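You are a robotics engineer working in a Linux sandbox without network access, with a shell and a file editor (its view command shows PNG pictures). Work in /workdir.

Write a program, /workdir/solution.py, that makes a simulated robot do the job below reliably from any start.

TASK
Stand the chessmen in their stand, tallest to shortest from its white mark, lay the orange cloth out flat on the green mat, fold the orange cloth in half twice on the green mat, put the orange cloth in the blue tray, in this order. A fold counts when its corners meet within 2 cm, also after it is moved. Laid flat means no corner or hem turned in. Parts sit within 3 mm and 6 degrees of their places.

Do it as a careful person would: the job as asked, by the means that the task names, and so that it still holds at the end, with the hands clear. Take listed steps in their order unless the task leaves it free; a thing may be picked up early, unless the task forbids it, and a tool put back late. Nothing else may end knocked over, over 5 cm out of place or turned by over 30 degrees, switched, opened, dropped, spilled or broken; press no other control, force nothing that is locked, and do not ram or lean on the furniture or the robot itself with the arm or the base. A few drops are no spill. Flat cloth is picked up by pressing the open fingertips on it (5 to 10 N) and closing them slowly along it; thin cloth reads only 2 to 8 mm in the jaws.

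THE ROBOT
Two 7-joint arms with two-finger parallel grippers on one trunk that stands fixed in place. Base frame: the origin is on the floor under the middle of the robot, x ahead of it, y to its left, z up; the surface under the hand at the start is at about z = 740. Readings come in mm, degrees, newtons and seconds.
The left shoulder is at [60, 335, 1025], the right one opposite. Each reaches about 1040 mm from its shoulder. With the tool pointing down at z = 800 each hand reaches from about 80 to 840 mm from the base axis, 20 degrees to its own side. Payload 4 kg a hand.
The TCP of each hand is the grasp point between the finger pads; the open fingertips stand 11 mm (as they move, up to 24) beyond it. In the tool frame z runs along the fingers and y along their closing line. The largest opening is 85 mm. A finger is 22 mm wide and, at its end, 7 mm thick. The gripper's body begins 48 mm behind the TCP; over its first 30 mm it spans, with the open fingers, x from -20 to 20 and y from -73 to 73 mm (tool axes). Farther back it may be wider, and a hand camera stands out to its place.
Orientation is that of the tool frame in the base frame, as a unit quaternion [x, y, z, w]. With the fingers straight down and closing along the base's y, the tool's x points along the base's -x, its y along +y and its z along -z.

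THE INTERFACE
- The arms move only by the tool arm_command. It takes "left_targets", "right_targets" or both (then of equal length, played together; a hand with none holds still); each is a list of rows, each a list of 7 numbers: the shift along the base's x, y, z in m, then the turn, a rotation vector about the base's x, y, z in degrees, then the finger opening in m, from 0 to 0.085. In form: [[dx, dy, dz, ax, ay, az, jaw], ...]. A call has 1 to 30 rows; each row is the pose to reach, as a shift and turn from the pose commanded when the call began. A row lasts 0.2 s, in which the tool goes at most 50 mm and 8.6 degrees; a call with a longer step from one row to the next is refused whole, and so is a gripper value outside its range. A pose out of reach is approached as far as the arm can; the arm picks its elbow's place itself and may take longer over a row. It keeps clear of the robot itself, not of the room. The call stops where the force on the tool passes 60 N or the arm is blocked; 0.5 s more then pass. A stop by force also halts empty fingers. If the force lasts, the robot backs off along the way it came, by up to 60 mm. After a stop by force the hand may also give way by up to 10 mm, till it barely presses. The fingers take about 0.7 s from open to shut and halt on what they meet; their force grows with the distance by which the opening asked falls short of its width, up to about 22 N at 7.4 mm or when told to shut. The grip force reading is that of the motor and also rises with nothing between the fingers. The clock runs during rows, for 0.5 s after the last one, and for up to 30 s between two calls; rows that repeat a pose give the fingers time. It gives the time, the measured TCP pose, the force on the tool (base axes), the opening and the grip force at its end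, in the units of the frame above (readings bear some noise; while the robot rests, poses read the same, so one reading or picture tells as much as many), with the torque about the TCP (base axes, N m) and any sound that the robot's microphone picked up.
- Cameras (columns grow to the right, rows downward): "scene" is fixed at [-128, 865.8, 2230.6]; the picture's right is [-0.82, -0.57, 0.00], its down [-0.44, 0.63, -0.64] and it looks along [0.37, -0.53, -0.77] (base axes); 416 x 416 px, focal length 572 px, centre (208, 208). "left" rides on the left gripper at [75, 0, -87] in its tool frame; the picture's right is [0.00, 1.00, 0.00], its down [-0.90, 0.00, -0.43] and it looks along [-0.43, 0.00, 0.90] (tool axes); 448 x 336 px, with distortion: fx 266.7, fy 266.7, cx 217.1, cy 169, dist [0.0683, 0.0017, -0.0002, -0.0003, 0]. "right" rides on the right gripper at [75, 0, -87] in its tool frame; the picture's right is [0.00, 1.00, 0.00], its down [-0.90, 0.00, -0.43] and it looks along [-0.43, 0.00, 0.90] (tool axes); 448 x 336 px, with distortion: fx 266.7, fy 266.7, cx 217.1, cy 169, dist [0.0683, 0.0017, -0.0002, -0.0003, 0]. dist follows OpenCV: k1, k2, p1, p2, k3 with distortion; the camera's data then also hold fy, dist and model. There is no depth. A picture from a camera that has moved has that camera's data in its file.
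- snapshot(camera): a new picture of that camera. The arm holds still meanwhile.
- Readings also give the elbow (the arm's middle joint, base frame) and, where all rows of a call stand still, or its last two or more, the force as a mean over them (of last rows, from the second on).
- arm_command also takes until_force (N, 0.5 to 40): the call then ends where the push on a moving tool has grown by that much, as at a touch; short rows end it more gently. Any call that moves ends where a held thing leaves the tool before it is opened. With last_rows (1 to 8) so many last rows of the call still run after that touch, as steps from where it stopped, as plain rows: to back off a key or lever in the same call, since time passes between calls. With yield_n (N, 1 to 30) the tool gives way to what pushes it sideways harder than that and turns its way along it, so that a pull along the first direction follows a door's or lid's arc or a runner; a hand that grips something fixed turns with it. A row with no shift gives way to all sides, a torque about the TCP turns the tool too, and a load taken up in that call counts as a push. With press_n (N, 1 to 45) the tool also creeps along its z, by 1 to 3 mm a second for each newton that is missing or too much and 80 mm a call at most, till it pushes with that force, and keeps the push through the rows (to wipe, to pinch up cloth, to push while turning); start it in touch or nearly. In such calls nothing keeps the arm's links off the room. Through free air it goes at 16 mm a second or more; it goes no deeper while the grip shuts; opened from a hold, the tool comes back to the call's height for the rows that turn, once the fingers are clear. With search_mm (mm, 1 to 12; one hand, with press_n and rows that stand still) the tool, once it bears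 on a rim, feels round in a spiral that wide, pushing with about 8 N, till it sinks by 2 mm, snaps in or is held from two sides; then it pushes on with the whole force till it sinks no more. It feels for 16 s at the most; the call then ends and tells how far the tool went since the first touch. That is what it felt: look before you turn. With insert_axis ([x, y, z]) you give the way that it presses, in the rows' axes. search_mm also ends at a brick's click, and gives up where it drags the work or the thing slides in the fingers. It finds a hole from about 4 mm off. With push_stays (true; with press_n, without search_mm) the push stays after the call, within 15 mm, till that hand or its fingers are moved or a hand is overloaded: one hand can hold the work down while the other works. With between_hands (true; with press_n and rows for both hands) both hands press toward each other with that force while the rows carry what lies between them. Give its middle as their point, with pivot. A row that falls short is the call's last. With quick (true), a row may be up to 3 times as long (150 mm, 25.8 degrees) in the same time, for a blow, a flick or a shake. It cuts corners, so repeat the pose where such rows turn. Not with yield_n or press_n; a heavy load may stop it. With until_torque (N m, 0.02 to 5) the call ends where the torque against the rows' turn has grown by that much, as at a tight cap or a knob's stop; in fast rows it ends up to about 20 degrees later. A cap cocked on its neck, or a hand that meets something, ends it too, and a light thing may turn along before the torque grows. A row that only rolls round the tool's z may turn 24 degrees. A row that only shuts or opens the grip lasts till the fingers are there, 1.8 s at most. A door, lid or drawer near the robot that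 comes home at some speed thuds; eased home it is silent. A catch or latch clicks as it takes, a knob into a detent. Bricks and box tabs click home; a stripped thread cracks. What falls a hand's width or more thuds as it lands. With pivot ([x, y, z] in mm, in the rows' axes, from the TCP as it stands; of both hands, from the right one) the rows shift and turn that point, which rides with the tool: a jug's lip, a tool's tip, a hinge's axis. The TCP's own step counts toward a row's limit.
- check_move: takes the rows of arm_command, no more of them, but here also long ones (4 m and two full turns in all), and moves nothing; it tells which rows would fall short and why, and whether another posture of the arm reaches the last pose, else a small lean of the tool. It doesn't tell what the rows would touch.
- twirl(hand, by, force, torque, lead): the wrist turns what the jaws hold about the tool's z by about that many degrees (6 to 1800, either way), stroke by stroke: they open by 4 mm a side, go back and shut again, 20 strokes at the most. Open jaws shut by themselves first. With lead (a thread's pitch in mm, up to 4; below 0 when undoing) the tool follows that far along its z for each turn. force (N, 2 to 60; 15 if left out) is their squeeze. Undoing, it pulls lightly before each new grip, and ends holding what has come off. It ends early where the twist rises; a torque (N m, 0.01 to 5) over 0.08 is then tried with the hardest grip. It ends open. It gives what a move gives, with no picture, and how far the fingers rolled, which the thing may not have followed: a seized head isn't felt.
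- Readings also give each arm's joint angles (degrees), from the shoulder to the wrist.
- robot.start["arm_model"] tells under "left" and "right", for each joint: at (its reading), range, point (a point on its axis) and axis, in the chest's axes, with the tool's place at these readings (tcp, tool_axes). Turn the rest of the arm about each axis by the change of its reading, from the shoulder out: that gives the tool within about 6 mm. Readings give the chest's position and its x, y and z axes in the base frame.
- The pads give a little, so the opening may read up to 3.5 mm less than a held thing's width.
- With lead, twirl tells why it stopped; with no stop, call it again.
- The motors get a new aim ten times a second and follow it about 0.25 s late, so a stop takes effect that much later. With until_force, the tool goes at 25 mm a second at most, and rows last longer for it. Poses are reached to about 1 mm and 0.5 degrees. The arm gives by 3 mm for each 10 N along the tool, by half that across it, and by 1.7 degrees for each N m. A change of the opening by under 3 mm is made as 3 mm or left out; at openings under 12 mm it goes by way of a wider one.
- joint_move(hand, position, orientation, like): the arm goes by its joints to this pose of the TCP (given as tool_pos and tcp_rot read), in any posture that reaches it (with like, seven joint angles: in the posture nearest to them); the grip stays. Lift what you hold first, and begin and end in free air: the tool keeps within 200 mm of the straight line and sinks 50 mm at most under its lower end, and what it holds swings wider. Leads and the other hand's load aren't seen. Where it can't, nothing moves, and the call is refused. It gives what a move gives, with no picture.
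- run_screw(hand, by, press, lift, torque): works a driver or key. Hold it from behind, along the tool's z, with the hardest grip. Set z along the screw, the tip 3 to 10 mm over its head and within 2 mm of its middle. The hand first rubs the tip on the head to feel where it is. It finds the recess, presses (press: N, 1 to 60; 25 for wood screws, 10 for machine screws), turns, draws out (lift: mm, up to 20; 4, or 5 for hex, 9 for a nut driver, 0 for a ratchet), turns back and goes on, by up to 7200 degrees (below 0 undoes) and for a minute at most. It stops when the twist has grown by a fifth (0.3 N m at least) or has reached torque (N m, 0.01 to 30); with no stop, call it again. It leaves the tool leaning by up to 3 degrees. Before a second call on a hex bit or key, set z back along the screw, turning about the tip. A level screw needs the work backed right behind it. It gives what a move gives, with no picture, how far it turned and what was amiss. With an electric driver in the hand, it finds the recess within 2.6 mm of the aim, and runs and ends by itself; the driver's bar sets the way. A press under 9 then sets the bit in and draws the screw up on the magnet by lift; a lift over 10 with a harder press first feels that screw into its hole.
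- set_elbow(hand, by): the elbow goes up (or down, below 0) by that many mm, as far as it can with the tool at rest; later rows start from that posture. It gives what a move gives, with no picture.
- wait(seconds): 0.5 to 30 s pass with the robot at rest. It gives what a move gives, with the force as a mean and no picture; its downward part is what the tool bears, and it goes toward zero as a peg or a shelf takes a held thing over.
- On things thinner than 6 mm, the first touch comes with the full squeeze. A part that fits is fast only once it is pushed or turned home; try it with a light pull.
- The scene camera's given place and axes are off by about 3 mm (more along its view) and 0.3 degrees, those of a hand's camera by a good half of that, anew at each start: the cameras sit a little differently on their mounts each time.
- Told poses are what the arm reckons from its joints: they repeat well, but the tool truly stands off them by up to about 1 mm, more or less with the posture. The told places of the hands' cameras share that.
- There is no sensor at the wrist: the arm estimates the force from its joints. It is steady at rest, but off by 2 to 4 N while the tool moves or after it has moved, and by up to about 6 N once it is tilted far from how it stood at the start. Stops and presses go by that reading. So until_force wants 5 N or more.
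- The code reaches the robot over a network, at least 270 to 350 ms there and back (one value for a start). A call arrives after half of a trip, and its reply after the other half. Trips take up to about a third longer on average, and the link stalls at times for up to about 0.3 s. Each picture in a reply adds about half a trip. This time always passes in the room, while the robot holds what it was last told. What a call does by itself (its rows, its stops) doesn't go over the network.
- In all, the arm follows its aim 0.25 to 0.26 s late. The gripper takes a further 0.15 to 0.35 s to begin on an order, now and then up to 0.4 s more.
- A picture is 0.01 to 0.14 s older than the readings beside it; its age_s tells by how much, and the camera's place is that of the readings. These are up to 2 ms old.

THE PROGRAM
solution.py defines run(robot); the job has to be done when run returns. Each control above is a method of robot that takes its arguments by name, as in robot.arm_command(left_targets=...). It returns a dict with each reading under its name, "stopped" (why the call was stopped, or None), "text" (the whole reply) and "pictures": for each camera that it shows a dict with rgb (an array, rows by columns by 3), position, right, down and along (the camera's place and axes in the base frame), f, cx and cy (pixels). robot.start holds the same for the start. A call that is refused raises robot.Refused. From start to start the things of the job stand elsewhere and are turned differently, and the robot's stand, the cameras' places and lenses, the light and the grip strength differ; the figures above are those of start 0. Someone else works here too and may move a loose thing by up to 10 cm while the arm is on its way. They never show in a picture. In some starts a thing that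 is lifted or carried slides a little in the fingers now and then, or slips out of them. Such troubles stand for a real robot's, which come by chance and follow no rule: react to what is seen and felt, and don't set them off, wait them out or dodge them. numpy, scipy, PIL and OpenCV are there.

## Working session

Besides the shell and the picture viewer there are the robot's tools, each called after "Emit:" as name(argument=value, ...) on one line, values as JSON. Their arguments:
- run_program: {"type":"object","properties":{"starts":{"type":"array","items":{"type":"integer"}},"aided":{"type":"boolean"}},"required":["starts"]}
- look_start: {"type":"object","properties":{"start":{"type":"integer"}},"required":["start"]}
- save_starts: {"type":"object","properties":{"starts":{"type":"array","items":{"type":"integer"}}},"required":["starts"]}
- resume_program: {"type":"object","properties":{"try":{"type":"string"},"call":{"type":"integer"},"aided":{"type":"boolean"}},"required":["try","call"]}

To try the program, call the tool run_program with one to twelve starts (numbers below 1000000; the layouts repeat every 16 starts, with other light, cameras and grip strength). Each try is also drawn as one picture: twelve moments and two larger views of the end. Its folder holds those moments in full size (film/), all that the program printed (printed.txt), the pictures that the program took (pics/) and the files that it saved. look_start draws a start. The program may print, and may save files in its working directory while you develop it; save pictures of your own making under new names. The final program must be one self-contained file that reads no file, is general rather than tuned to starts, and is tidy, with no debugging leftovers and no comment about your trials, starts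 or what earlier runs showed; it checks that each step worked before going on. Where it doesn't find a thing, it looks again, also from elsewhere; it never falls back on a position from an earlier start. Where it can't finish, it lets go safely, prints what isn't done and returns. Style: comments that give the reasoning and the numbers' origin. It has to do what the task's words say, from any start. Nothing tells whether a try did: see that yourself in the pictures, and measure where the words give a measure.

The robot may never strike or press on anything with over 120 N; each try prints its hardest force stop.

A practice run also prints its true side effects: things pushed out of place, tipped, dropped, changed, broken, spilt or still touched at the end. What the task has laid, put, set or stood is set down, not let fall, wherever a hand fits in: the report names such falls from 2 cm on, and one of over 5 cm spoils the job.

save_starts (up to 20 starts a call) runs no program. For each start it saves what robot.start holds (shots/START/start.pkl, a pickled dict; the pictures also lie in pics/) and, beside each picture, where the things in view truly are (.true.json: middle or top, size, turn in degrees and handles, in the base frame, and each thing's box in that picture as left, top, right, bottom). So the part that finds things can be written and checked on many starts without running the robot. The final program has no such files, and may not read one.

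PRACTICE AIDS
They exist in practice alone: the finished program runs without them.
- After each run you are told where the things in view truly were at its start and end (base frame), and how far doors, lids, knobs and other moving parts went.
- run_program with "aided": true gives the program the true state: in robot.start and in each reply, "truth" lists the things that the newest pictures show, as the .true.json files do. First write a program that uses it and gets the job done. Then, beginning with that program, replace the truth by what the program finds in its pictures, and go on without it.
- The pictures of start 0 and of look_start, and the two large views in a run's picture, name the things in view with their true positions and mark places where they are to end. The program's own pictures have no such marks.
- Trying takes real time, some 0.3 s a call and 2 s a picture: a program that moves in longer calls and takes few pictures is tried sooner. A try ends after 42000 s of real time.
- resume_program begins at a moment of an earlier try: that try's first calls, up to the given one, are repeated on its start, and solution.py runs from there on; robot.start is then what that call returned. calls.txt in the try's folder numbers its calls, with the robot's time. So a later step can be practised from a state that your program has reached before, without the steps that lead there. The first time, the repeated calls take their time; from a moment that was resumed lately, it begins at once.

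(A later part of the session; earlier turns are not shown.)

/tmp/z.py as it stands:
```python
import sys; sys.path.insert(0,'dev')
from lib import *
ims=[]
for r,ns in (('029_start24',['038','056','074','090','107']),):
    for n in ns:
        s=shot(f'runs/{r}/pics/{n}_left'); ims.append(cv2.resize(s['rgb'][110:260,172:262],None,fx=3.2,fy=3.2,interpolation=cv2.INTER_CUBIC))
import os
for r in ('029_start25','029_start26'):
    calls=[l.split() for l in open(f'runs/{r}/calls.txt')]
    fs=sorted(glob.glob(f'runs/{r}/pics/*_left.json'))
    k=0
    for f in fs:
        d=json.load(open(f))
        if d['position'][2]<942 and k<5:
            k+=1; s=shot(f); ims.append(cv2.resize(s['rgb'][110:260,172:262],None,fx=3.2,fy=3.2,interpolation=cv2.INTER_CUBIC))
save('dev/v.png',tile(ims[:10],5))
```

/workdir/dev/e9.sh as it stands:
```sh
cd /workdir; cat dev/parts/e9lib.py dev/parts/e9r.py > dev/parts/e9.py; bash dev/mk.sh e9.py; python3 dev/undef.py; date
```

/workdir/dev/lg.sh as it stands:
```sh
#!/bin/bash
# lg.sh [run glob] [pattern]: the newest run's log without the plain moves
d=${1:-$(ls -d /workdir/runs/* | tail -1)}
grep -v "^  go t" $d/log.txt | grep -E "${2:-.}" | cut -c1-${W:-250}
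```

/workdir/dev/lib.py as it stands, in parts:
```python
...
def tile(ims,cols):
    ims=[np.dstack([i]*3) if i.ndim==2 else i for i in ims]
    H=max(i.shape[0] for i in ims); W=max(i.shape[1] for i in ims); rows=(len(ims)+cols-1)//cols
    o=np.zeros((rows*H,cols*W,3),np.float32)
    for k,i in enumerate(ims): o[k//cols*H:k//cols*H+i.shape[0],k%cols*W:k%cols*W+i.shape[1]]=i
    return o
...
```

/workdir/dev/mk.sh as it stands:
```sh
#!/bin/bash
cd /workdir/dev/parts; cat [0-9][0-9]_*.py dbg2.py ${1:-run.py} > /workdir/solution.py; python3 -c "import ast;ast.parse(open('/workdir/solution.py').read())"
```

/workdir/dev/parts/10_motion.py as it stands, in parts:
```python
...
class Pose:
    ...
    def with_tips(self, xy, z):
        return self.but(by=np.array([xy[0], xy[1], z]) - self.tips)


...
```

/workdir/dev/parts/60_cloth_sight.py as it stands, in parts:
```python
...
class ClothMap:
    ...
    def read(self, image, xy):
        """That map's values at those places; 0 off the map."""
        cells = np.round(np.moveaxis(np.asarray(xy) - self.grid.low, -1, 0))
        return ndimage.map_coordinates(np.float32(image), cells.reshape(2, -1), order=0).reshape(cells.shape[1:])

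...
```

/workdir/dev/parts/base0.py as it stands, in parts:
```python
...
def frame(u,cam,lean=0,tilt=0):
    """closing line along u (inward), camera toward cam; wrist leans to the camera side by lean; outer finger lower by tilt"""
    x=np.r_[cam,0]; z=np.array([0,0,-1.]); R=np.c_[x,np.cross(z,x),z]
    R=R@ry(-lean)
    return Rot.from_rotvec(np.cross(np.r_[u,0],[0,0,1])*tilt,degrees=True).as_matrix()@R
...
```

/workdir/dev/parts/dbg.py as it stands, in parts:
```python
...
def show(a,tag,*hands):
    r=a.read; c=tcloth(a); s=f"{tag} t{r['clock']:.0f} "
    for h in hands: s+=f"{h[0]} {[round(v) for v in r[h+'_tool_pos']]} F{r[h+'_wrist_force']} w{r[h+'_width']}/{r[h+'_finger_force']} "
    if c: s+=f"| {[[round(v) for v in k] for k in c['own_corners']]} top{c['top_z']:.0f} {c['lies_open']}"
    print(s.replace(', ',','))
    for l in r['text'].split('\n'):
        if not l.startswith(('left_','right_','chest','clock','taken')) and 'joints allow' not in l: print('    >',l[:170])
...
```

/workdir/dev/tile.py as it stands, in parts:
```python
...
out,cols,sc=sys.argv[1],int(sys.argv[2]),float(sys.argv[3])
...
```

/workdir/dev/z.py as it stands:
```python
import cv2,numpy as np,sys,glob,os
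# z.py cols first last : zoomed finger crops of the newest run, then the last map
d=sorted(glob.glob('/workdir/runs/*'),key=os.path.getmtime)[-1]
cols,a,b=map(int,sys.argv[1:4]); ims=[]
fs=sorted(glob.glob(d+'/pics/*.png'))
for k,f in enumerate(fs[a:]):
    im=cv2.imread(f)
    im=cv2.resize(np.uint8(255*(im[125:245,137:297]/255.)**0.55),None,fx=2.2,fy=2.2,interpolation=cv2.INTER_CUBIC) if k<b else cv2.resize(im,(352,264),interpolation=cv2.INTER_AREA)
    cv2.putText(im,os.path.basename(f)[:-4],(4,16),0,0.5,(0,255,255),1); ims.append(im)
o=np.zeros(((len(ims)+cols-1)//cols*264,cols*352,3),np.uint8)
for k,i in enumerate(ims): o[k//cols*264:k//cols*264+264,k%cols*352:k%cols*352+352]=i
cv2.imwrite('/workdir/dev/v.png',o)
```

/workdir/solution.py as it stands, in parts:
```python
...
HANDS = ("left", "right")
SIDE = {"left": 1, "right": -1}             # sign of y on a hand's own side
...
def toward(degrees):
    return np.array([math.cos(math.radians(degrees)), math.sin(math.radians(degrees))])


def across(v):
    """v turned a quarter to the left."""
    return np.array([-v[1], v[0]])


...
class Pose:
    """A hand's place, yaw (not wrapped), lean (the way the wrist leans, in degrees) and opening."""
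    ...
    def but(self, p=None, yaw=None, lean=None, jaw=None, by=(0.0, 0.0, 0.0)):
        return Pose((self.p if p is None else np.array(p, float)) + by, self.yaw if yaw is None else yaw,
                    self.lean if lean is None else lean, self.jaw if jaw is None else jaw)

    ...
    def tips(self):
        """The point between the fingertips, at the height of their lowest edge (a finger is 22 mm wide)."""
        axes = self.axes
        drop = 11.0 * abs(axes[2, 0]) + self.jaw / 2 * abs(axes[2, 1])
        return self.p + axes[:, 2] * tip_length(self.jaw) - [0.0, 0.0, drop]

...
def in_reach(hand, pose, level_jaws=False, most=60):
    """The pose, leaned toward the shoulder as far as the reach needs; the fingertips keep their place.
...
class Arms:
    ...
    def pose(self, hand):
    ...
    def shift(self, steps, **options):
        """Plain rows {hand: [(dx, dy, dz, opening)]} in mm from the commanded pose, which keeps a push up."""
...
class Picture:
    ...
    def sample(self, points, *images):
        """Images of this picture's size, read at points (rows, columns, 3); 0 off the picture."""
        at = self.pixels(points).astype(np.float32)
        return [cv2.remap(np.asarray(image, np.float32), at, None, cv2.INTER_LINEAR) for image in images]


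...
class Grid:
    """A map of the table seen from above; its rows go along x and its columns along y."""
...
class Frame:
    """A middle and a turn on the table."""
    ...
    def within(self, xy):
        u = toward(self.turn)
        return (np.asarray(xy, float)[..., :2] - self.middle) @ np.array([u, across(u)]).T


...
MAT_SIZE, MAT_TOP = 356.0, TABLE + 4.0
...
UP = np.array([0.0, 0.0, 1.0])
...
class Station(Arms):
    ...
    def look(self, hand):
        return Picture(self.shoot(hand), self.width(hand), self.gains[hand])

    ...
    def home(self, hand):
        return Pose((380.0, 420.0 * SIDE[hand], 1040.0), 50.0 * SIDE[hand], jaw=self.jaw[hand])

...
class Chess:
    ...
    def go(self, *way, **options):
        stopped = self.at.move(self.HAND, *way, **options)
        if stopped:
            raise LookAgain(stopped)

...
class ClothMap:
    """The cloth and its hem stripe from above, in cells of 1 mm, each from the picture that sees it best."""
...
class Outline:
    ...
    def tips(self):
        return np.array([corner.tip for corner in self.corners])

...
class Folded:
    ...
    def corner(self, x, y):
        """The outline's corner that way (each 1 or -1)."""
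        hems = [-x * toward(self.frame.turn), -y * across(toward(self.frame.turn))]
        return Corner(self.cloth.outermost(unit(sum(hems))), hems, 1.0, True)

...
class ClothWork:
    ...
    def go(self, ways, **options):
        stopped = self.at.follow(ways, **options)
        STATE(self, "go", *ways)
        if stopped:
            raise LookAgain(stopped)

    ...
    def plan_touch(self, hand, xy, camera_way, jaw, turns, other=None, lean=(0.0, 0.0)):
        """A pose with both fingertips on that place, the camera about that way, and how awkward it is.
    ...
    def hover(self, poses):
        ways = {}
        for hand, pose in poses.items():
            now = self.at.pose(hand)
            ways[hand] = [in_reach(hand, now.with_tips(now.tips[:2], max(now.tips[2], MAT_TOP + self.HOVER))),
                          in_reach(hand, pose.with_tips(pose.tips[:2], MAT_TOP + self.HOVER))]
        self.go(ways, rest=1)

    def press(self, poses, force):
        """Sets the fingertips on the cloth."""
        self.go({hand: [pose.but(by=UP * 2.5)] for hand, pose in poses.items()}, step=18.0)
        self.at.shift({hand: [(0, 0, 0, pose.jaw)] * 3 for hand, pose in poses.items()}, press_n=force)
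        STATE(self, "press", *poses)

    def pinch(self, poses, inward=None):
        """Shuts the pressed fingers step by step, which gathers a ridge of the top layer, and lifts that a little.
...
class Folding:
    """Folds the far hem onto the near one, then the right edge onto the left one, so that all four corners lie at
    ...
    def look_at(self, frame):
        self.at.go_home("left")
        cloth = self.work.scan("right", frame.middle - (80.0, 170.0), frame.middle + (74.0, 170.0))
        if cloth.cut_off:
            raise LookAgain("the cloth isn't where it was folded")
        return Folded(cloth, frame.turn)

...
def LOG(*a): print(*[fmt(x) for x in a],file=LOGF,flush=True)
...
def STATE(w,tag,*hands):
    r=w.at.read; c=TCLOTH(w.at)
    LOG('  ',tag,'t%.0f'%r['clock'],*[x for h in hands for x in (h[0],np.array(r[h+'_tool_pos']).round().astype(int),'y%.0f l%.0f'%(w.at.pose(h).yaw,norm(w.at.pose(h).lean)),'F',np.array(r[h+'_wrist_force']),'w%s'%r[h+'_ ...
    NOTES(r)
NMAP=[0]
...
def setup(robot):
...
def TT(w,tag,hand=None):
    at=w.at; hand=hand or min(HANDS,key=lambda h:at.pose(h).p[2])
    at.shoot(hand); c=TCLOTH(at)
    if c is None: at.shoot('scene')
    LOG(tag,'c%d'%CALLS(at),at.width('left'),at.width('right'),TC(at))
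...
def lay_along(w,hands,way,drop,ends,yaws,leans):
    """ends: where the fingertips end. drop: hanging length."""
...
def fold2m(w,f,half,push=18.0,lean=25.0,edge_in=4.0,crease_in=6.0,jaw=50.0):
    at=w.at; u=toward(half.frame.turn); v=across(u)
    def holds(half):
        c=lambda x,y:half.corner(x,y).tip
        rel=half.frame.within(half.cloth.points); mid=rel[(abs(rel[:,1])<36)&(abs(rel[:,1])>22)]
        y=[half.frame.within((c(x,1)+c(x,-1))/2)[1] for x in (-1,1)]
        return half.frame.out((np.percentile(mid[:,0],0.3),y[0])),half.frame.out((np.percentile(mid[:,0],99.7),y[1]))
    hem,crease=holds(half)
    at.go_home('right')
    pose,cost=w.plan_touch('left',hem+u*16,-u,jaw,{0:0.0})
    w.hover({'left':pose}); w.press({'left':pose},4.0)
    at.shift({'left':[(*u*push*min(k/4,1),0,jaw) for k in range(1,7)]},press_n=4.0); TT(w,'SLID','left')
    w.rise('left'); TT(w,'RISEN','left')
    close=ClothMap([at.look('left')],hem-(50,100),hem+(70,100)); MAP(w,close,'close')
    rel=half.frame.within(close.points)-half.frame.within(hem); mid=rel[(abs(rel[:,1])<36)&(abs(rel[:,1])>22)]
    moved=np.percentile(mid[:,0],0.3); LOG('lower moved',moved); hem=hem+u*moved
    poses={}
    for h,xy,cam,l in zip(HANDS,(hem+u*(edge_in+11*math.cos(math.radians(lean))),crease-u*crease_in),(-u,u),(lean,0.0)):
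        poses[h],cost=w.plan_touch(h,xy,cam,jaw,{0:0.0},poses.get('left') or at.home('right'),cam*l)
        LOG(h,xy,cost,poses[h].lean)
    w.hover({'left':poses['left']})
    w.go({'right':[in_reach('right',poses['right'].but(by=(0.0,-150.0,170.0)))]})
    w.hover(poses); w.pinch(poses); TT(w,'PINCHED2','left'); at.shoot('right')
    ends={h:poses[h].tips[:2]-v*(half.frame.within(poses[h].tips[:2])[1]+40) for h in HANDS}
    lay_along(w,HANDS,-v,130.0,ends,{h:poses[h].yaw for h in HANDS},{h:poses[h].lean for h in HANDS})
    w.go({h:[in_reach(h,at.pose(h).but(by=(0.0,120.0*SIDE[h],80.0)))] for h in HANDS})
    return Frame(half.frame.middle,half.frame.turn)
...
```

View /workdir/dev/v.png

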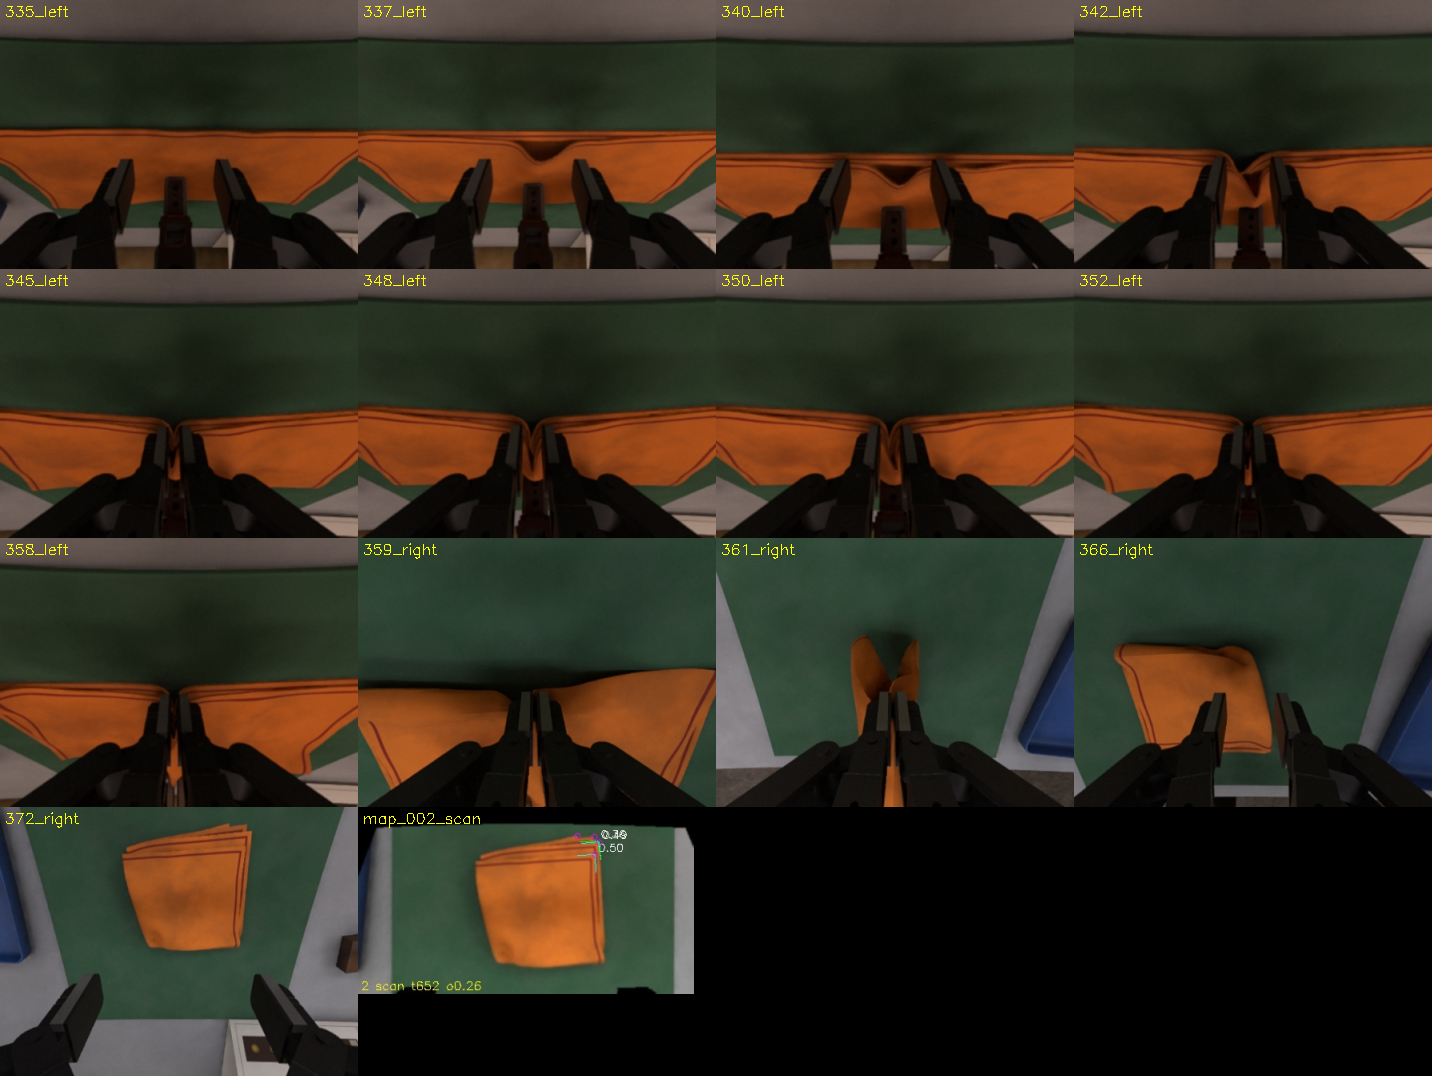

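```bash
cd /workdir; ls runs/074_start58 | head -20; grep -E "press|held|hem|crease" runs/074_start58/log.txt | cut -c1-160; cat dev/parts/20_camera.py | head -120
```

```text
calls.txt
film
film.png
log.txt
map_001_scan.jpg
map_001_scan.pkl
map_002_scan.jpg
map_002_scan.pkl
pics
printed.txt
solution.py
hem [498.4 -89.3] crease [644.8 -88. ]
  press t577 r [606 -88 766] y-90 l0 F [-2. -0.1 8. ] w50.9
  held t586 r [612 -88 768] y-90 l0 F [-4.9 0.8 9.3] w34.8
  press t589 l [502 -90 768] y0 l28 F [-2.1 0.8 7.3] w50.9
  press t618 r [634 -88 767] y-180 l0 F [-2.8 0. 7.4] w50.4


# ---- Pictures

class Picture:
    """A hand camera's picture, white balanced, with the geometry that links its pixels to the base frame."""

    def __init__(self, shot, jaw, gains=(1.0, 1.0, 1.0)):
        self.rgb = np.asarray(shot["rgb"], np.float32) * np.float32(gains)
        self.position = np.array(shot["position"], float)
        self.axes = np.array([shot["right"], shot["down"], shot["along"]], float).T
        self.focus = np.array([shot["f"], shot.get("fy", shot["f"])], float)
        self.centre = np.array([shot["cx"], shot["cy"]], float)
        self.dist = np.array(shot.get("dist", np.zeros(5)), float)
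        self.free = self.past_fingers(jaw)
        self.soft = cv2.GaussianBlur(self.rgb, (0, 0), 0.7)        # takes the grain out of colour ratios
        glare = ramp((self.soft / np.float32(gains))[..., :2].min(axis=-1), 228, 245)
        self.brass = np.maximum(brass(self.soft), glare)            # only brass mirrors the lamp so brightly

    def past_fingers(self, jaw):
        """1 where the gripper doesn't hide the view. The outline is the finger's, its links' and the body's."""
        free = np.ones(self.rgb.shape[:2], np.uint8)
        tip, half = tip_length(jaw), jaw / 2
        for side in (-1, 1):
            finger = [(13, half - 2, tip + 3), (13, half + 11, tip + 3), (13, half - 2, tip - 40),
                      (15, half + 24, tip - 36)]
            links = [(15, half - 2, tip - 34), (21, half + 28, tip - 28), (21, 12, -55), (21, 75, -46), (21, 75, -55)]
            for part in (finger, links):
                points = np.array([(sign * x, side * y, z) for x, y, z in part for sign in (-1, 1)])
                outline = self.project((points - CAMERA_AT) @ CAMERA_AXES)
                cv2.fillConvexPoly(free, cv2.convexHull(np.round(outline).astype(np.int32)), 0)
        free[[0, -1], :], free[:, [0, -1]] = 0, 0
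        return free.astype(np.float32)

    def project(self, local):
        depth = np.maximum(local[..., 2], 1e-3)
        x, y = np.clip(local[..., 0] / depth, -2.0, 2.0), np.clip(local[..., 1] / depth, -2.0, 2.0)
        k1, k2, p1, p2, k3 = self.dist
        r2 = np.minimum(x * x + y * y, 1.5)         # the lens model holds only as far as the picture goes
        radial = 1.0 + r2 * (k1 + r2 * (k2 + r2 * k3))
        bent = np.stack([x * radial + 2 * p1 * x * y + p2 * (r2 + 2 * x * x),
                         y * radial + 2 * p2 * x * y + p1 * (r2 + 2 * y * y)], axis=-1)
        return np.where(local[..., 2:] > 1.0, bent * self.focus + self.centre, -1e4)

    def pixels(self, points):
        """Columns and rows of points (..., 3); far off the picture for those behind the camera."""
        return self.project((np.asarray(points, float) - self.position) @ self.axes)

    def rays(self, pixels):
        lens = np.array([[self.focus[0], 0, self.centre[0]], [0, self.focus[1], self.centre[1]], [0, 0, 1]])
        flat = cv2.undistortPoints(np.asarray(pixels, float).reshape(-1, 1, 2), lens, self.dist).reshape(-1, 2)
        return (np.column_stack([flat, np.ones(len(flat))]) @ self.axes.T).reshape(np.shape(pixels)[:-1] + (3,))

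    def sample(self, points, *images):
        """Images of this picture's size, read at points (rows, columns, 3); 0 off the picture."""
        at = self.pixels(points).astype(np.float32)
        return [cv2.remap(np.asarray(image, np.float32), at, None, cv2.INTER_LINEAR) for image in images]


def white_balance(shots):
    """Gains that turn the bare table, the commonest near-grey in wide views, to a grey of 130."""
    colours = np.concatenate([cv2.blur(np.asarray(shot["rgb"], np.float32), (5, 5))[:190:3, ::3].reshape(-1, 3)
                              for shot in shots]) + 1.0
    # The gripper and the floor are dark, and no colour cast is as green as the mat.
    colours = colours[(colours.min(axis=1) > 45) & (colours[:, 1] < 1.14 * colours[:, [0, 2]].max(axis=1))]
    tint = np.log(colours[:, [0, 2]] / colours[:, [1]])
    counts, reds, blues = np.histogram2d(*tint.T, bins=40, range=[[-0.4, 0.4]] * 2)
    red, blue = np.unravel_index(np.argmax(ndimage.gaussian_filter(counts, 1.0)), counts.shape)
    grey = np.abs(tint - [reds[red] + 0.01, blues[blue] + 0.01]).max(axis=1) < 0.05
    return 130.0 / np.median(colours[grey], axis=0)


def ramp(value, low, high):
    return np.clip((value - low) / (high - low), 0.0, 1.0)


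# How much a white balanced colour is that of a thing, from 0 to 1. Each ramp lies midway between the thing's
# own ratio and its neighbours'; the 12 added below keeps the grain of dark places out.

def brass(rgb):
    r, g, b = np.moveaxis(rgb, -1, 0)
    return ramp((np.minimum(r, g) - b) / (np.maximum(r, g) + 12), 0.13, 0.33)


def walnut(rgb):
    r, g, b = np.moveaxis(rgb, -1, 0)
    return ramp((r - g) / (r + 12), 0.04, 0.14) * (1 - ramp(r, 125, 160)) * (1 - ramp((g - b) / (r + 12), 0.22, 0.32))


def green(rgb):
    r, g, b = np.moveaxis(rgb, -1, 0)
    return ramp((g - np.maximum(r, b)) / (g + 12), 0.08, 0.2) * (1 - ramp(r, 90, 110))


def blue(rgb):
    r, g, b = np.moveaxis(rgb, -1, 0)
    return ramp((b - np.maximum(r, g)) / (b + 12), 0.12, 0.26)


def orange(rgb):
    r, g, b = np.moveaxis(rgb, -1, 0)
    return ramp((r - g) / (r + 12), 0.27, 0.4) * ramp((r - b) / (r + 12), 0.45, 0.6)


class Grid:
    """A map of the table seen from above; its rows go along x and its columns along y."""

    def __init__(self, low, high, step):
        self.low, self.step = np.array(low, float), float(step)
        self.xy = np.moveaxis(np.mgrid[low[0]:high[0]:step, low[1]:high[1]:step], 0, -1).astype(float)

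    def at(self, z):
        return np.concatenate([self.xy, np.full(self.xy.shape[:2] + (1,), float(z))], axis=-1)

    def place(self, cells):
        return self.low + np.asarray(cells, float) * self.step

    def mean(self, pictures, colour, z):
        """That colour's share at the height z, over the pictures that see each place."""
        total, seen = 0.0, 1e-3
```

```bash
cd /workdir; awk '/^def run/{f=1} f' runs/074_start58/solution.py; cat > dev/parts/e9r.py <<'EOF'
def zoom(w,hand,centre,tag,half=(40,70)):
    pic=w.at.look(hand); g=Grid(np.array(centre)-half,np.array(centre)+half,0.25)
    rgb,=pic.sample(g.at(MAT_TOP+1.5),pic.rgb)
    a=np.clip(255*(rgb/200.)**0.7,0,255).astype(np.uint8)[::-1,::-1].copy()
    for k in range(-40,41,10): cv2.line(a,(0,int((half[0]-k)*4)),(12 if k else 30,int((half[0]-k)*4)),(255,255,255),1)
    cv2.putText(a,tag,(40,16),0,0.5,(255,255,0),1)
    NMAP[0]+=1; cv2.imwrite('map_%03d_z.jpg'%NMAP[0],a[...,::-1]); return pic
def retreat(w,crease,u,v,by=16.0):
    at=w.at
    R,cost=w.plan_touch('right',crease-u*(25.0+by/2+5),v,50.0,{0:0.0},at.home('left'))
    w.hover({'right':R}); w.press({'right':R},8.0)
    rows=[]
    for k,j in enumerate(np.arange(46,49-by,-4)): rows+=[(*u*2*k,0,j),(*u*2*(k+1),0,j)]
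    at.shift({'right':rows},press_n=8.0); STATE(w,'held','right')
    now=at.pose('right')
    at.shift({'right':[(0,0,5,j)]*2+[(0,0,5,50.0)]*2+[(0,0,30,50.0),(0,0,60,50.0)]}); STATE(w,'off','right')
def foldx(w,half,overlap=8.0,jaw=44.0):
    at=w.at; u=toward(half.frame.turn); v=across(u)
    c=lambda x,y:half.corner(x,y).tip
    hem,crease=(c(-1,1)+c(-1,-1))/2,(c(1,1)+c(1,-1))/2
    retreat(w,crease,u,v); TT(w,'BACK','right')
    w.go({'right':[Pose((*(crease+(30,-170)),930),-180.0,jaw=50.0)]})
    L,cost=w.plan_touch('left',hem+u*(overlap-11),-u,jaw,{0:0.0})
    w.hover({'left':L}); w.go({'left':[L.but(by=(-15,0,30))]},rest=1); pic=zoom(w,'left',hem,'retreated')
    close=ClothMap([pic],hem-(50,100),hem+(70,100))
    rel=half.frame.within(close.points)-half.frame.within(hem); mid=rel[(abs(rel[:,1])<jaw/2+8)&(abs(rel[:,1])>jaw/2-6)]
    moved=np.percentile(mid[:,0],0.3); LOG('lower moved',moved); hem=hem+u*moved
    L,cost=w.plan_touch('left',hem+u*(overlap-11),-u,jaw,{0:0.0})
    w.go({'left':[L.but(by=UP*20)]},rest=1); w.press({'left':L},7.0); TT(w,'PRESSED','left')
    at.shift({'left':[(0,0,0,j) for j in (36.0,26.0,14.0,0.0,0.0,0.0)]},press_n=7.0); STATE(w,'shut','left')
    at.shift({'left':[(0,0,z,0.0) for z in (3.0,3.0,6.0,6.0)]}); TT(w,'PINCHED H','left')
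    R,cost=w.plan_touch('right',crease-u*12,u,50.0,{0:0.0})
    w.hover({'right':R}); w.pinch({'right':R}); TT(w,'PINCHED C','right')
    poses={'left':L,'right':R}
    ends={h:poses[h].tips[:2]-v*(half.frame.within(poses[h].tips[:2])[1]+40) for h in HANDS}
    lay_along(w,HANDS,-v,130.0,ends,{h:poses[h].yaw for h in HANDS},{h:poses[h].lean for h in HANDS})
    w.go({h:[in_reach(h,at.pose(h).but(by=(0.0,120.0*SIDE[h],80.0)))] for h in HANDS})
    return Frame(half.frame.middle,half.frame.turn)
def run(robot):
    at,w=setup(robot); f=Folding(w)
    half=f.look_at(Frame(at.mat.out((-40.0,-7.0)),0.0))
    f.look_at(foldx(w,half))
EOF
bash dev/e9.sh
cat > dev/show.sh <<'EOF'
#!/bin/bash
# show.sh [skip pics] : newest run's log, and pictures
cd /workdir; d=$(ls -d runs/* | tail -1); echo $d
W=${W:-210} dev/lg.sh "" "${2:-^[A-Za-z]|>|lifted|shut|held}" | tail -n +${L:-3}
python3 dev/tile.py dev/v.png ${C:-4} ${S:-0.8} $(ls $d/pics/*.png | tail -n +${1:-6} | head -n -${T:-3}) $(ls $d/map_*.jpg | tail -n +2)
EOF
chmod +x dev/show.sh; cat dev/tile.py
```

```text
def run(robot):
    at,w=setup(robot); f=Folding(w)
    half=f.look_at(Frame(at.mat.out((-40.0,-7.0)),0.0))
    u=toward(half.frame.turn); v=across(u)
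    c=lambda x,y:half.corner(x,y).tip
    hem,crease=(c(-1,1)+c(-1,-1))/2,(c(1,1)+c(1,-1))/2
    LOG('hem',hem,'crease',crease)
    H,cost=w.plan_touch('right',crease-u*40,v,50.0,{0:0.0},at.home('left'))
    w.hover({'right':H}); w.press({'right':H},8.0)
    lean=28.0
    L=Pose((0,0,0),heading(u),-u*lean,50.0).with_tips(hem+u*(2+11*math.cos(math.radians(lean))),MAT_TOP)
    w.go({'left':[L.but(by=(-40,120,160)),L.but(by=(-15,0,30))]},rest=1); TT(w,'BEFORE','left')
    rows=[]
    for k,j in enumerate((46,42,38,34)): rows+=[(*u*2*k,0,j),(*u*2*(k+1),0,j)]
    at.shift({'right':rows},press_n=8.0); STATE(w,'held','right'); TT(w,'BACK','left')
    w.press({'left':L},7.0); at.shoot('left')
    at.shift({'left':[(0,0,0,j) for j in (44,38,32,26)]},press_n=7.0); TT(w,'HALF','left')
    at.shift({'left':[(0,0,0,j) for j in (20,14,0,0,0)]},press_n=7.0); STATE(w,'pinch','left'); TT(w,'SHUT','left')
    at.shift({'left':[(0,0,z,0.0) for z in (3,3,8,8)]}); STATE(w,'lifted','left')
    at.shift({'left':[(0,0,0,12.0)]*2}); TT(w,'LOOSE','left')
    rows=[]
    for k,j in enumerate((38,42,46,50)): rows+=[(*u*-2*k,0,j),(*u*-2*(k+1),0,j)]
    at.shift({'right':rows},press_n=8.0); TT(w,'FORTH','left')
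    at.shift({'left':[(0,0,0,0.0)]*3}); STATE(w,'again','left'); TT(w,'AGAIN','left')
    R,cost=w.plan_touch('right',crease-u*12,u,50.0,{0:0.0})
    w.hover({'right':R}); w.pinch({'right':R}); TT(w,'PINCHED2','left'); at.shoot('right')
    poses={'left':L,'right':R}
    ends={h:poses[h].tips[:2]-v*40 for h in HANDS}
    lay_along(w,HANDS,-v,130.0,ends,{h:poses[h].yaw for h in HANDS},{h:poses[h].lean for h in HANDS})
    w.go({h:[in_reach(h,at.pose(h).but(by=(0.0,120.0*SIDE[h],80.0)))] for h in HANDS})
    try: f.look_at(half.frame)
    except LookAgain: pass
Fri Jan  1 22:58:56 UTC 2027
import sys,cv2,numpy as np,os
# tile.py out cols scale files...
out,cols,sc=sys.argv[1],int(sys.argv[2]),float(sys.argv[3])
ims=[]
for f in sys.argv[4:]:
    im=cv2.imread(f); im=cv2.resize(im,None,fx=sc,fy=sc,interpolation=cv2.INTER_CUBIC if sc>1 else cv2.INTER_AREA)
    cv2.putText(im,os.path.basename(f)[:-4],(4,16),0,0.5,(0,255,255),1); ims.append(im)
H=max(i.shape[0] for i in ims); W=max(i.shape[1] for i in ims)
rows=(len(ims)+cols-1)//cols
o=np.zeros((rows*H,cols*W,3),np.uint8)
for k,i in enumerate(ims): o[k//cols*H:k//cols*H+i.shape[0],k%cols*W:k%cols*W+i.shape[1]]=i
cv2.imwrite(out,o)
```

Emit:
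resume_program(try="063_start58", call=276, aided=true)

```text
start 58: the program crashed; ended at 608 s after 24 calls; force stops 0; side effects: polishing cloth is still touched; picture: runs/078_start58/film.png
truly, at the start (base frame, mm): walnut display stand middle [637.0, 287.0, 750.0], turned -81.0 degrees; brass king middle [475.0, 137.0, 780.0], turned -68.0 degrees; brass queen middle [476.0, 380.0, 775.0], turned 122.0 degrees; brass bishop middle [550.0, 230.0, 770.0], turned -24.0 degrees; brass rook middle [550.0, 143.0, 765.0], turned 138.0 degrees; brass pawn middle [481.0, 196.0, 761.0], turned 138.0 degrees; brass pawn middle [460.0, 331.0, 761.0], turned -12.0 degrees; orange cloth middle [835.0, -335.0, 758.0], its own corners [[755.0, -291.0, 749.0], [752.0, -386.0, 751.0], [935.0, -331.0, 741.0], [875.0, -206.0, 741.0]], 35% lying open; green mat top [612.0, -80.0, 744.0], turned 90.0 degrees; blue tray top [556.0, -390.0, 744.0], turned 85.0 degrees; blue tray middle [556.0, -390.0, 752.0], turned -95.0 degrees
truly, at the end (base frame, mm): walnut display stand middle [637.0, 288.0, 750.0], turned -82.0 degrees; brass king middle [622.0, 392.0, 792.0], turned -52.0 degrees; brass queen middle [628.0, 350.0, 787.0], turned 142.0 degrees; brass bishop middle [634.0, 309.0, 782.0], turned -4.0 degrees; brass rook middle [640.0, 267.0, 777.0], turned 157.0 degrees; brass pawn middle [646.0, 226.0, 773.0], turned 155.0 degrees; brass pawn middle [652.0, 184.0, 773.0], turned 4.0 degrees; orange cloth middle [570.0, -88.0, 747.0], its own corners [[501.0, -236.0, 748.0], [498.0, 59.0, 745.0], [490.0, 37.0, 745.0], [496.0, -214.0, 756.0]], 53% lying open; green mat top [612.0, -80.0, 744.0], turned 90.0 degrees; blue tray top [556.0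, -390.0, 744.0], turned 85.0 degrees; blue tray middle [556.0, -390.0, 752.0], turned -95.0 degrees
Traceback (most recent call last):
  File "solution.py", line 2185, in run
    f.look_at(foldx(w,half))
              ~~~~~^^^^^^^^
  File "solution.py", line 2176, in foldx
    w.hover({'right':R}); w.pinch({'right':R}); TT(w,'PINCHED C','right')
    ~~~~~~~^^^^^^^^^^^^^
  File "solution.py", line 1471, in hover
    self.go(ways, rest=1)
    ~~~~~~~^^^^^^^^^^^^^^
  File "solution.py", line 1419, in go
    raise LookAgain(stopped)
<run_path>.LookAgain: stopped in row 1 (left hand): the held thing left the tool; the commanded pose is now the measured one
```

```bash
cd /workdir; dev/show.sh
```

```text
runs/078_start58
  held t579 r [614 -88 768] y-90 l0 F [-4.3 0.5 8.7] w34.8
BACK c582 30.00 50.40 [[[501 -236 748] [498 59 745] [499 54 747] [502 -227 757]] top 764.00 max 295.02 pairs 9.06]
lower moved 1.94
PRESSED c596 45.10 50.40 [[[501 -236 748] [498 59 745] [499 54 747] [502 -227 757]] top 759.00 max 295.02 pairs 9.06]
  shut t604 l [499 -90 770] y0 l1 F [-1.7 0.9 6.3] w0.0
PINCHED H c606 0.00 50.40 [[[501 -236 748] [498 59 745] [490 37 745] [496 -214 756]] top 764.00 max 295.02 pairs 23.41]
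 > stopped in row 1 (left hand): the held thing left the tool; the commanded pose is now the measured one
```

View /workdir/dev/v.png

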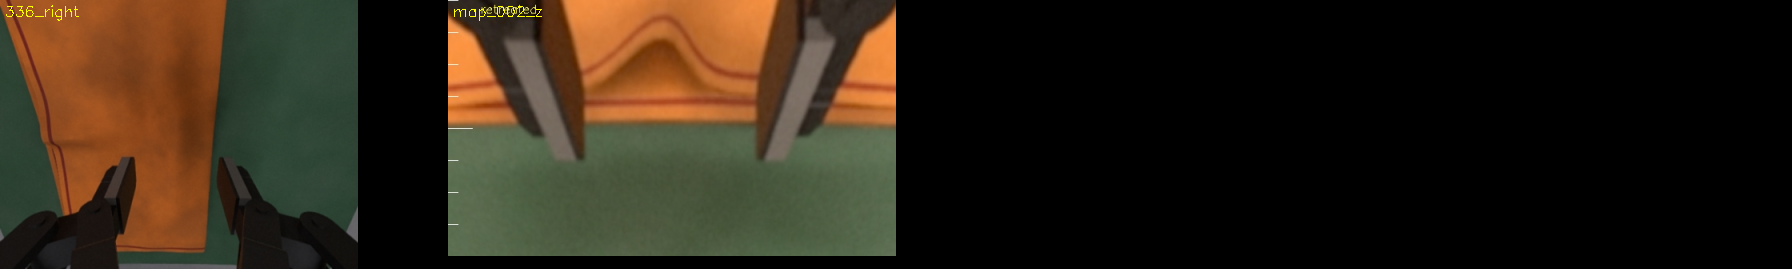

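```bash
cd /workdir; d=$(ls -d runs/* | tail -1); ls $d/pics/*.png | tail -3; python3 dev/z.py 3 6 3; grep -E "press|go t" $d/log.txt | tail -4 | cut -c1-150
```

```text
runs/078_start58/pics/340_left.png
runs/078_start58/pics/345_left.png
runs/078_start58/pics/348_left.png
  go t593 l [498 -89 786] y0 l0 F [-2.1 0. -0.3] w43.9
  go t594 l [497 -89 768] y0 l1 F [1.7 0.6 0.9] w44.4
  press t596 l [498 -90 768] y0 l1 F [-2.2 2.9 8.7] w45.1
  go t607 r [676 -258 930] y-180 l0 F [-0.1 -0.3 0.5] w50.4
```

View /workdir/dev/v.png

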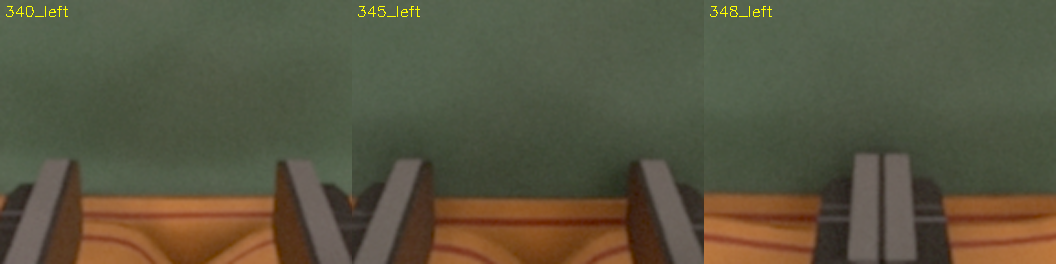

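```bash
cd /workdir; sed -i 's/hem=hem+u\*moved/hem=hem+u*(moved-3.0)/; s/overlap=8.0,jaw=44.0/overlap=6.5,jaw=44.0/; s/def retreat(w,crease,u,v,by=16.0)/def retreat(w,crease,u,v,by=24.0)/; s/crease-u\*(25.0+by\/2+5)/crease-u*36.0/' dev/parts/e9r.py; bash dev/e9.sh
```

```text
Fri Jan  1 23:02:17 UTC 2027
```

Emit:
resume_program(try="063_start58", call=276, aided=true)

```text
start 58: the program ran to its end; ended at 641 s after 40 calls; force stops 0; side effects: none; picture: runs/079_start58/film.png
truly, at the start (base frame, mm): walnut display stand middle [637.0, 287.0, 750.0], turned -81.0 degrees; brass king middle [475.0, 137.0, 780.0], turned -68.0 degrees; brass queen middle [476.0, 380.0, 775.0], turned 122.0 degrees; brass bishop middle [550.0, 230.0, 770.0], turned -24.0 degrees; brass rook middle [550.0, 143.0, 765.0], turned 138.0 degrees; brass pawn middle [481.0, 196.0, 761.0], turned 138.0 degrees; brass pawn middle [460.0, 331.0, 761.0], turned -12.0 degrees; orange cloth middle [835.0, -335.0, 758.0], its own corners [[755.0, -291.0, 749.0], [752.0, -386.0, 751.0], [935.0, -331.0, 741.0], [875.0, -206.0, 741.0]], 35% lying open; green mat top [612.0, -80.0, 744.0], turned 90.0 degrees; blue tray top [556.0, -390.0, 744.0], turned 85.0 degrees; blue tray middle [556.0, -390.0, 752.0], turned -95.0 degrees
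truly, at the end (base frame, mm): walnut display stand middle [637.0, 288.0, 750.0], turned -82.0 degrees; brass king middle [622.0, 392.0, 792.0], turned -52.0 degrees; brass queen middle [628.0, 350.0, 787.0], turned 142.0 degrees; brass bishop middle [634.0, 309.0, 782.0], turned -4.0 degrees; brass rook middle [640.0, 267.0, 777.0], turned 157.0 degrees; brass pawn middle [646.0, 226.0, 773.0], turned 155.0 degrees; brass pawn middle [652.0, 184.0, 773.0], turned 4.0 degrees; orange cloth middle [570.0, 10.0, 757.0], its own corners [[511.0, 42.0, 745.0], [486.0, 60.0, 745.0], [490.0, 63.0, 746.0], [511.0, 21.0, 745.0]], 23% lying open; green mat top [612.0, -80.0, 744.0], turned 90.0 degrees; blue tray top [556.0, -390.0, 744.0], turned 85.0 degrees; blue tray middle [556.0, -390.0, 752.0], turned -95.0 degrees; chessmen leaflet middle [886.0, 220.0, 873.0], turned -90.0 degrees
```

```bash
cd /workdir; T=2 dev/show.sh
```

```text
runs/079_start58
  held t580 r [620 -87 769] y-90 l0 F [-1.6 1.3 7.7] w26.4
BACK c583 30.00 49.90 [[[501 -237 748] [497 59 745] [500 50 747] [504 -221 757]] top 766.00 max 296.03 pairs 16.28]
lower moved 1.04
PRESSED c597 44.90 49.90 [[[501 -237 748] [497 59 745] [500 50 747] [504 -221 757]] top 766.00 max 296.03 pairs 16.28]
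  shut t603 l [494 -90 769] y0 l0 F [-0.9 0. 6.6] w1.9
PINCHED H c605 1.90 49.90 [[[488 -216 748] [484 36 745] [488 30 747] [493 -203 757]] top 783.00 max 252.03 pairs 13.93]
  lifted t617 r [633 -87 794] y-180 l0 F [1.3 1.4 1.8] w9.6
PINCHED C c617 1.90 9.60 [[[497 -216 747] [489 38 745] [494 31 747] [503 -204 757]] top 785.00 max 254.13 pairs 13.42]
 > left hand out of reach, approached as far as the arm can: row 4 (row 4: the arm would meet the other arm; short by 3.0 mm and 0.0 degrees)
UP c619 1.90 9.60 [[[510 -158 748] [494 -23 745] [499 -28 747] [513 -155 750]] top 865.00 max 135.94 pairs 7.07]
 > left hand out of reach, approached as far as the arm can: row 4 (row 4: the arm would meet the other arm; short by 12.0 mm and 0.0 degrees)
LET GO c628 30.00 30.40 [[[511 42 745] [486 60 745] [490 63 746] [511 21 745]] top 802.00 max 46.96 pairs 21.00 [[0 0 0] [-25 18 0] [-21 21 1] [0 -21 0]]]
MAP 3 scan t640 open 0.23 [[[487 59] 0.30 F e1] [[528 66] 0.19  e29]] | [[[511 42 745] [486 60 745] [490 63 746] [511 21 745]] 802.00 0.23]
```

View /workdir/dev/v.png

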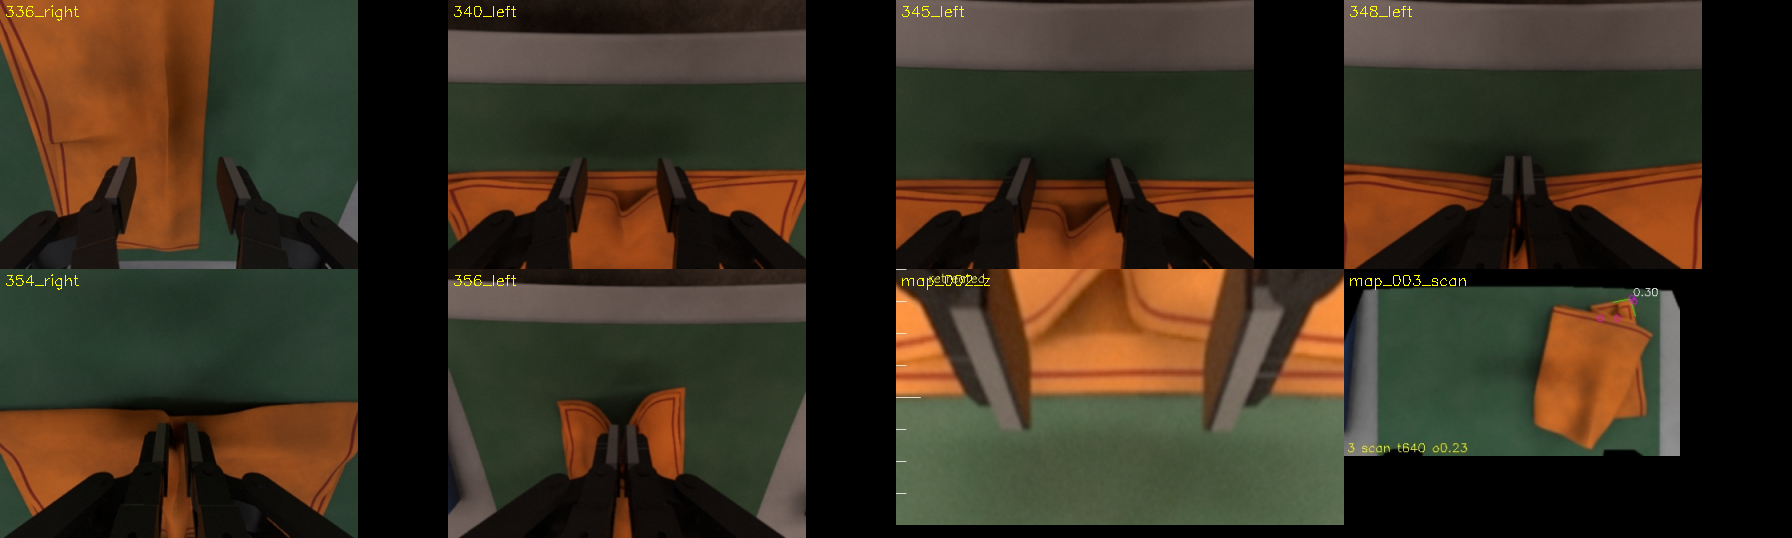

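```bash
cd /workdir; python3 - <<'EOF'
s=open('dev/parts/e9r.py').read()
s=s.replace("""    R,cost=w.plan_touch('right',crease-u*12""","""    now=at.pose('left'); L=now.but(lean=-u*18).with_tips(now.tips[:2],MAT_TOP+5); w.go({'left':[L]})
    R,cost=w.plan_touch('right',crease-u*12""")
open('dev/parts/e9r.py','w').write(s)
EOF
bash dev/e9.sh
```

```text
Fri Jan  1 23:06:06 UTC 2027
```

Emit:
resume_program(try="063_start58", call=276, aided=true)

```text
start 58: the program ran to its end; ended at 647 s after 42 calls; force stops 0; side effects: none; picture: runs/080_start58/film.png
truly, at the start (base frame, mm): walnut display stand middle [637.0, 287.0, 750.0], turned -81.0 degrees; brass king middle [475.0, 137.0, 780.0], turned -68.0 degrees; brass queen middle [476.0, 380.0, 775.0], turned 122.0 degrees; brass bishop middle [550.0, 230.0, 770.0], turned -24.0 degrees; brass rook middle [550.0, 143.0, 765.0], turned 138.0 degrees; brass pawn middle [481.0, 196.0, 761.0], turned 138.0 degrees; brass pawn middle [460.0, 331.0, 761.0], turned -12.0 degrees; orange cloth middle [835.0, -335.0, 758.0], its own corners [[755.0, -291.0, 749.0], [752.0, -386.0, 751.0], [935.0, -331.0, 741.0], [875.0, -206.0, 741.0]], 35% lying open; green mat top [612.0, -80.0, 744.0], turned 90.0 degrees; blue tray top [556.0, -390.0, 744.0], turned 85.0 degrees; blue tray middle [556.0, -390.0, 752.0], turned -95.0 degrees
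truly, at the end (base frame, mm): walnut display stand middle [637.0, 288.0, 750.0], turned -82.0 degrees; brass king middle [622.0, 392.0, 792.0], turned -52.0 degrees; brass queen middle [628.0, 350.0, 787.0], turned 142.0 degrees; brass bishop middle [634.0, 309.0, 782.0], turned -4.0 degrees; brass rook middle [640.0, 267.0, 777.0], turned 157.0 degrees; brass pawn middle [646.0, 226.0, 773.0], turned 155.0 degrees; brass pawn middle [652.0, 184.0, 773.0], turned 4.0 degrees; orange cloth middle [570.0, -81.0, 751.0], its own corners [[513.0, -15.0, 745.0], [497.0, 1.0, 745.0], [507.0, 5.0, 748.0], [510.0, -32.0, 745.0]], 28% lying open; green mat top [612.0, -80.0, 744.0], turned 90.0 degrees; blue tray top [556.0, -390.0, 744.0], turned 85.0 degrees; blue tray middle [556.0, -390.0, 752.0], turned -95.0 degrees; chessmen leaflet middle [886.0, 220.0, 873.0], turned -90.0 degrees
```

```bash
cd /workdir; T=0 L=6 dev/show.sh 9
```

```text
runs/080_start58
PRESSED c598 44.40 49.90 [[[501 -236 748] [497 59 745] [500 49 747] [504 -221 757]] top 767.00 max 295.03 pairs 15.30]
  shut t603 l [494 -90 769] y1 l1 F [-0.1 1. 8.7] w1.9
PINCHED H c604 1.90 49.90 [[[488 -216 748] [485 37 745] [489 29 747] [493 -202 757]] top 782.00 max 253.02 pairs 14.87]
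  lifted t617 r [633 -88 795] y-180 l0 F [1. 0.9 0.3] w2.4
PINCHED C c617 1.90 2.40 [[[499 -217 748] [490 39 745] [494 30 747] [505 -204 758]] top 797.00 max 256.16 pairs 14.32]
UP c620 1.90 2.40 [[[500 -116 779] [490 -69 779] [497 -65 780] [501 -118 788]] top 928.00 max 53.15 pairs 8.06 [[0 0 0] [-10 47 0] [-3 51 1] [1 -2 9]]]
LET GO c631 30.00 30.40 [[[513 -15 745] [497 1 745] [507 5 748] [510 -32 745]] top 784.00 max 37.12 pairs 17.26 [[0 0 0] [-16 16 0] [-6 20 3] [-3 -17 0]]]
MAP 3 scan t646 open 0.27 [[[506 5] 0.50  e1]] | [[[513 -15 745] [497 1 745] [507 5 748] [510 -32 745]] 784.00 0.28]
```

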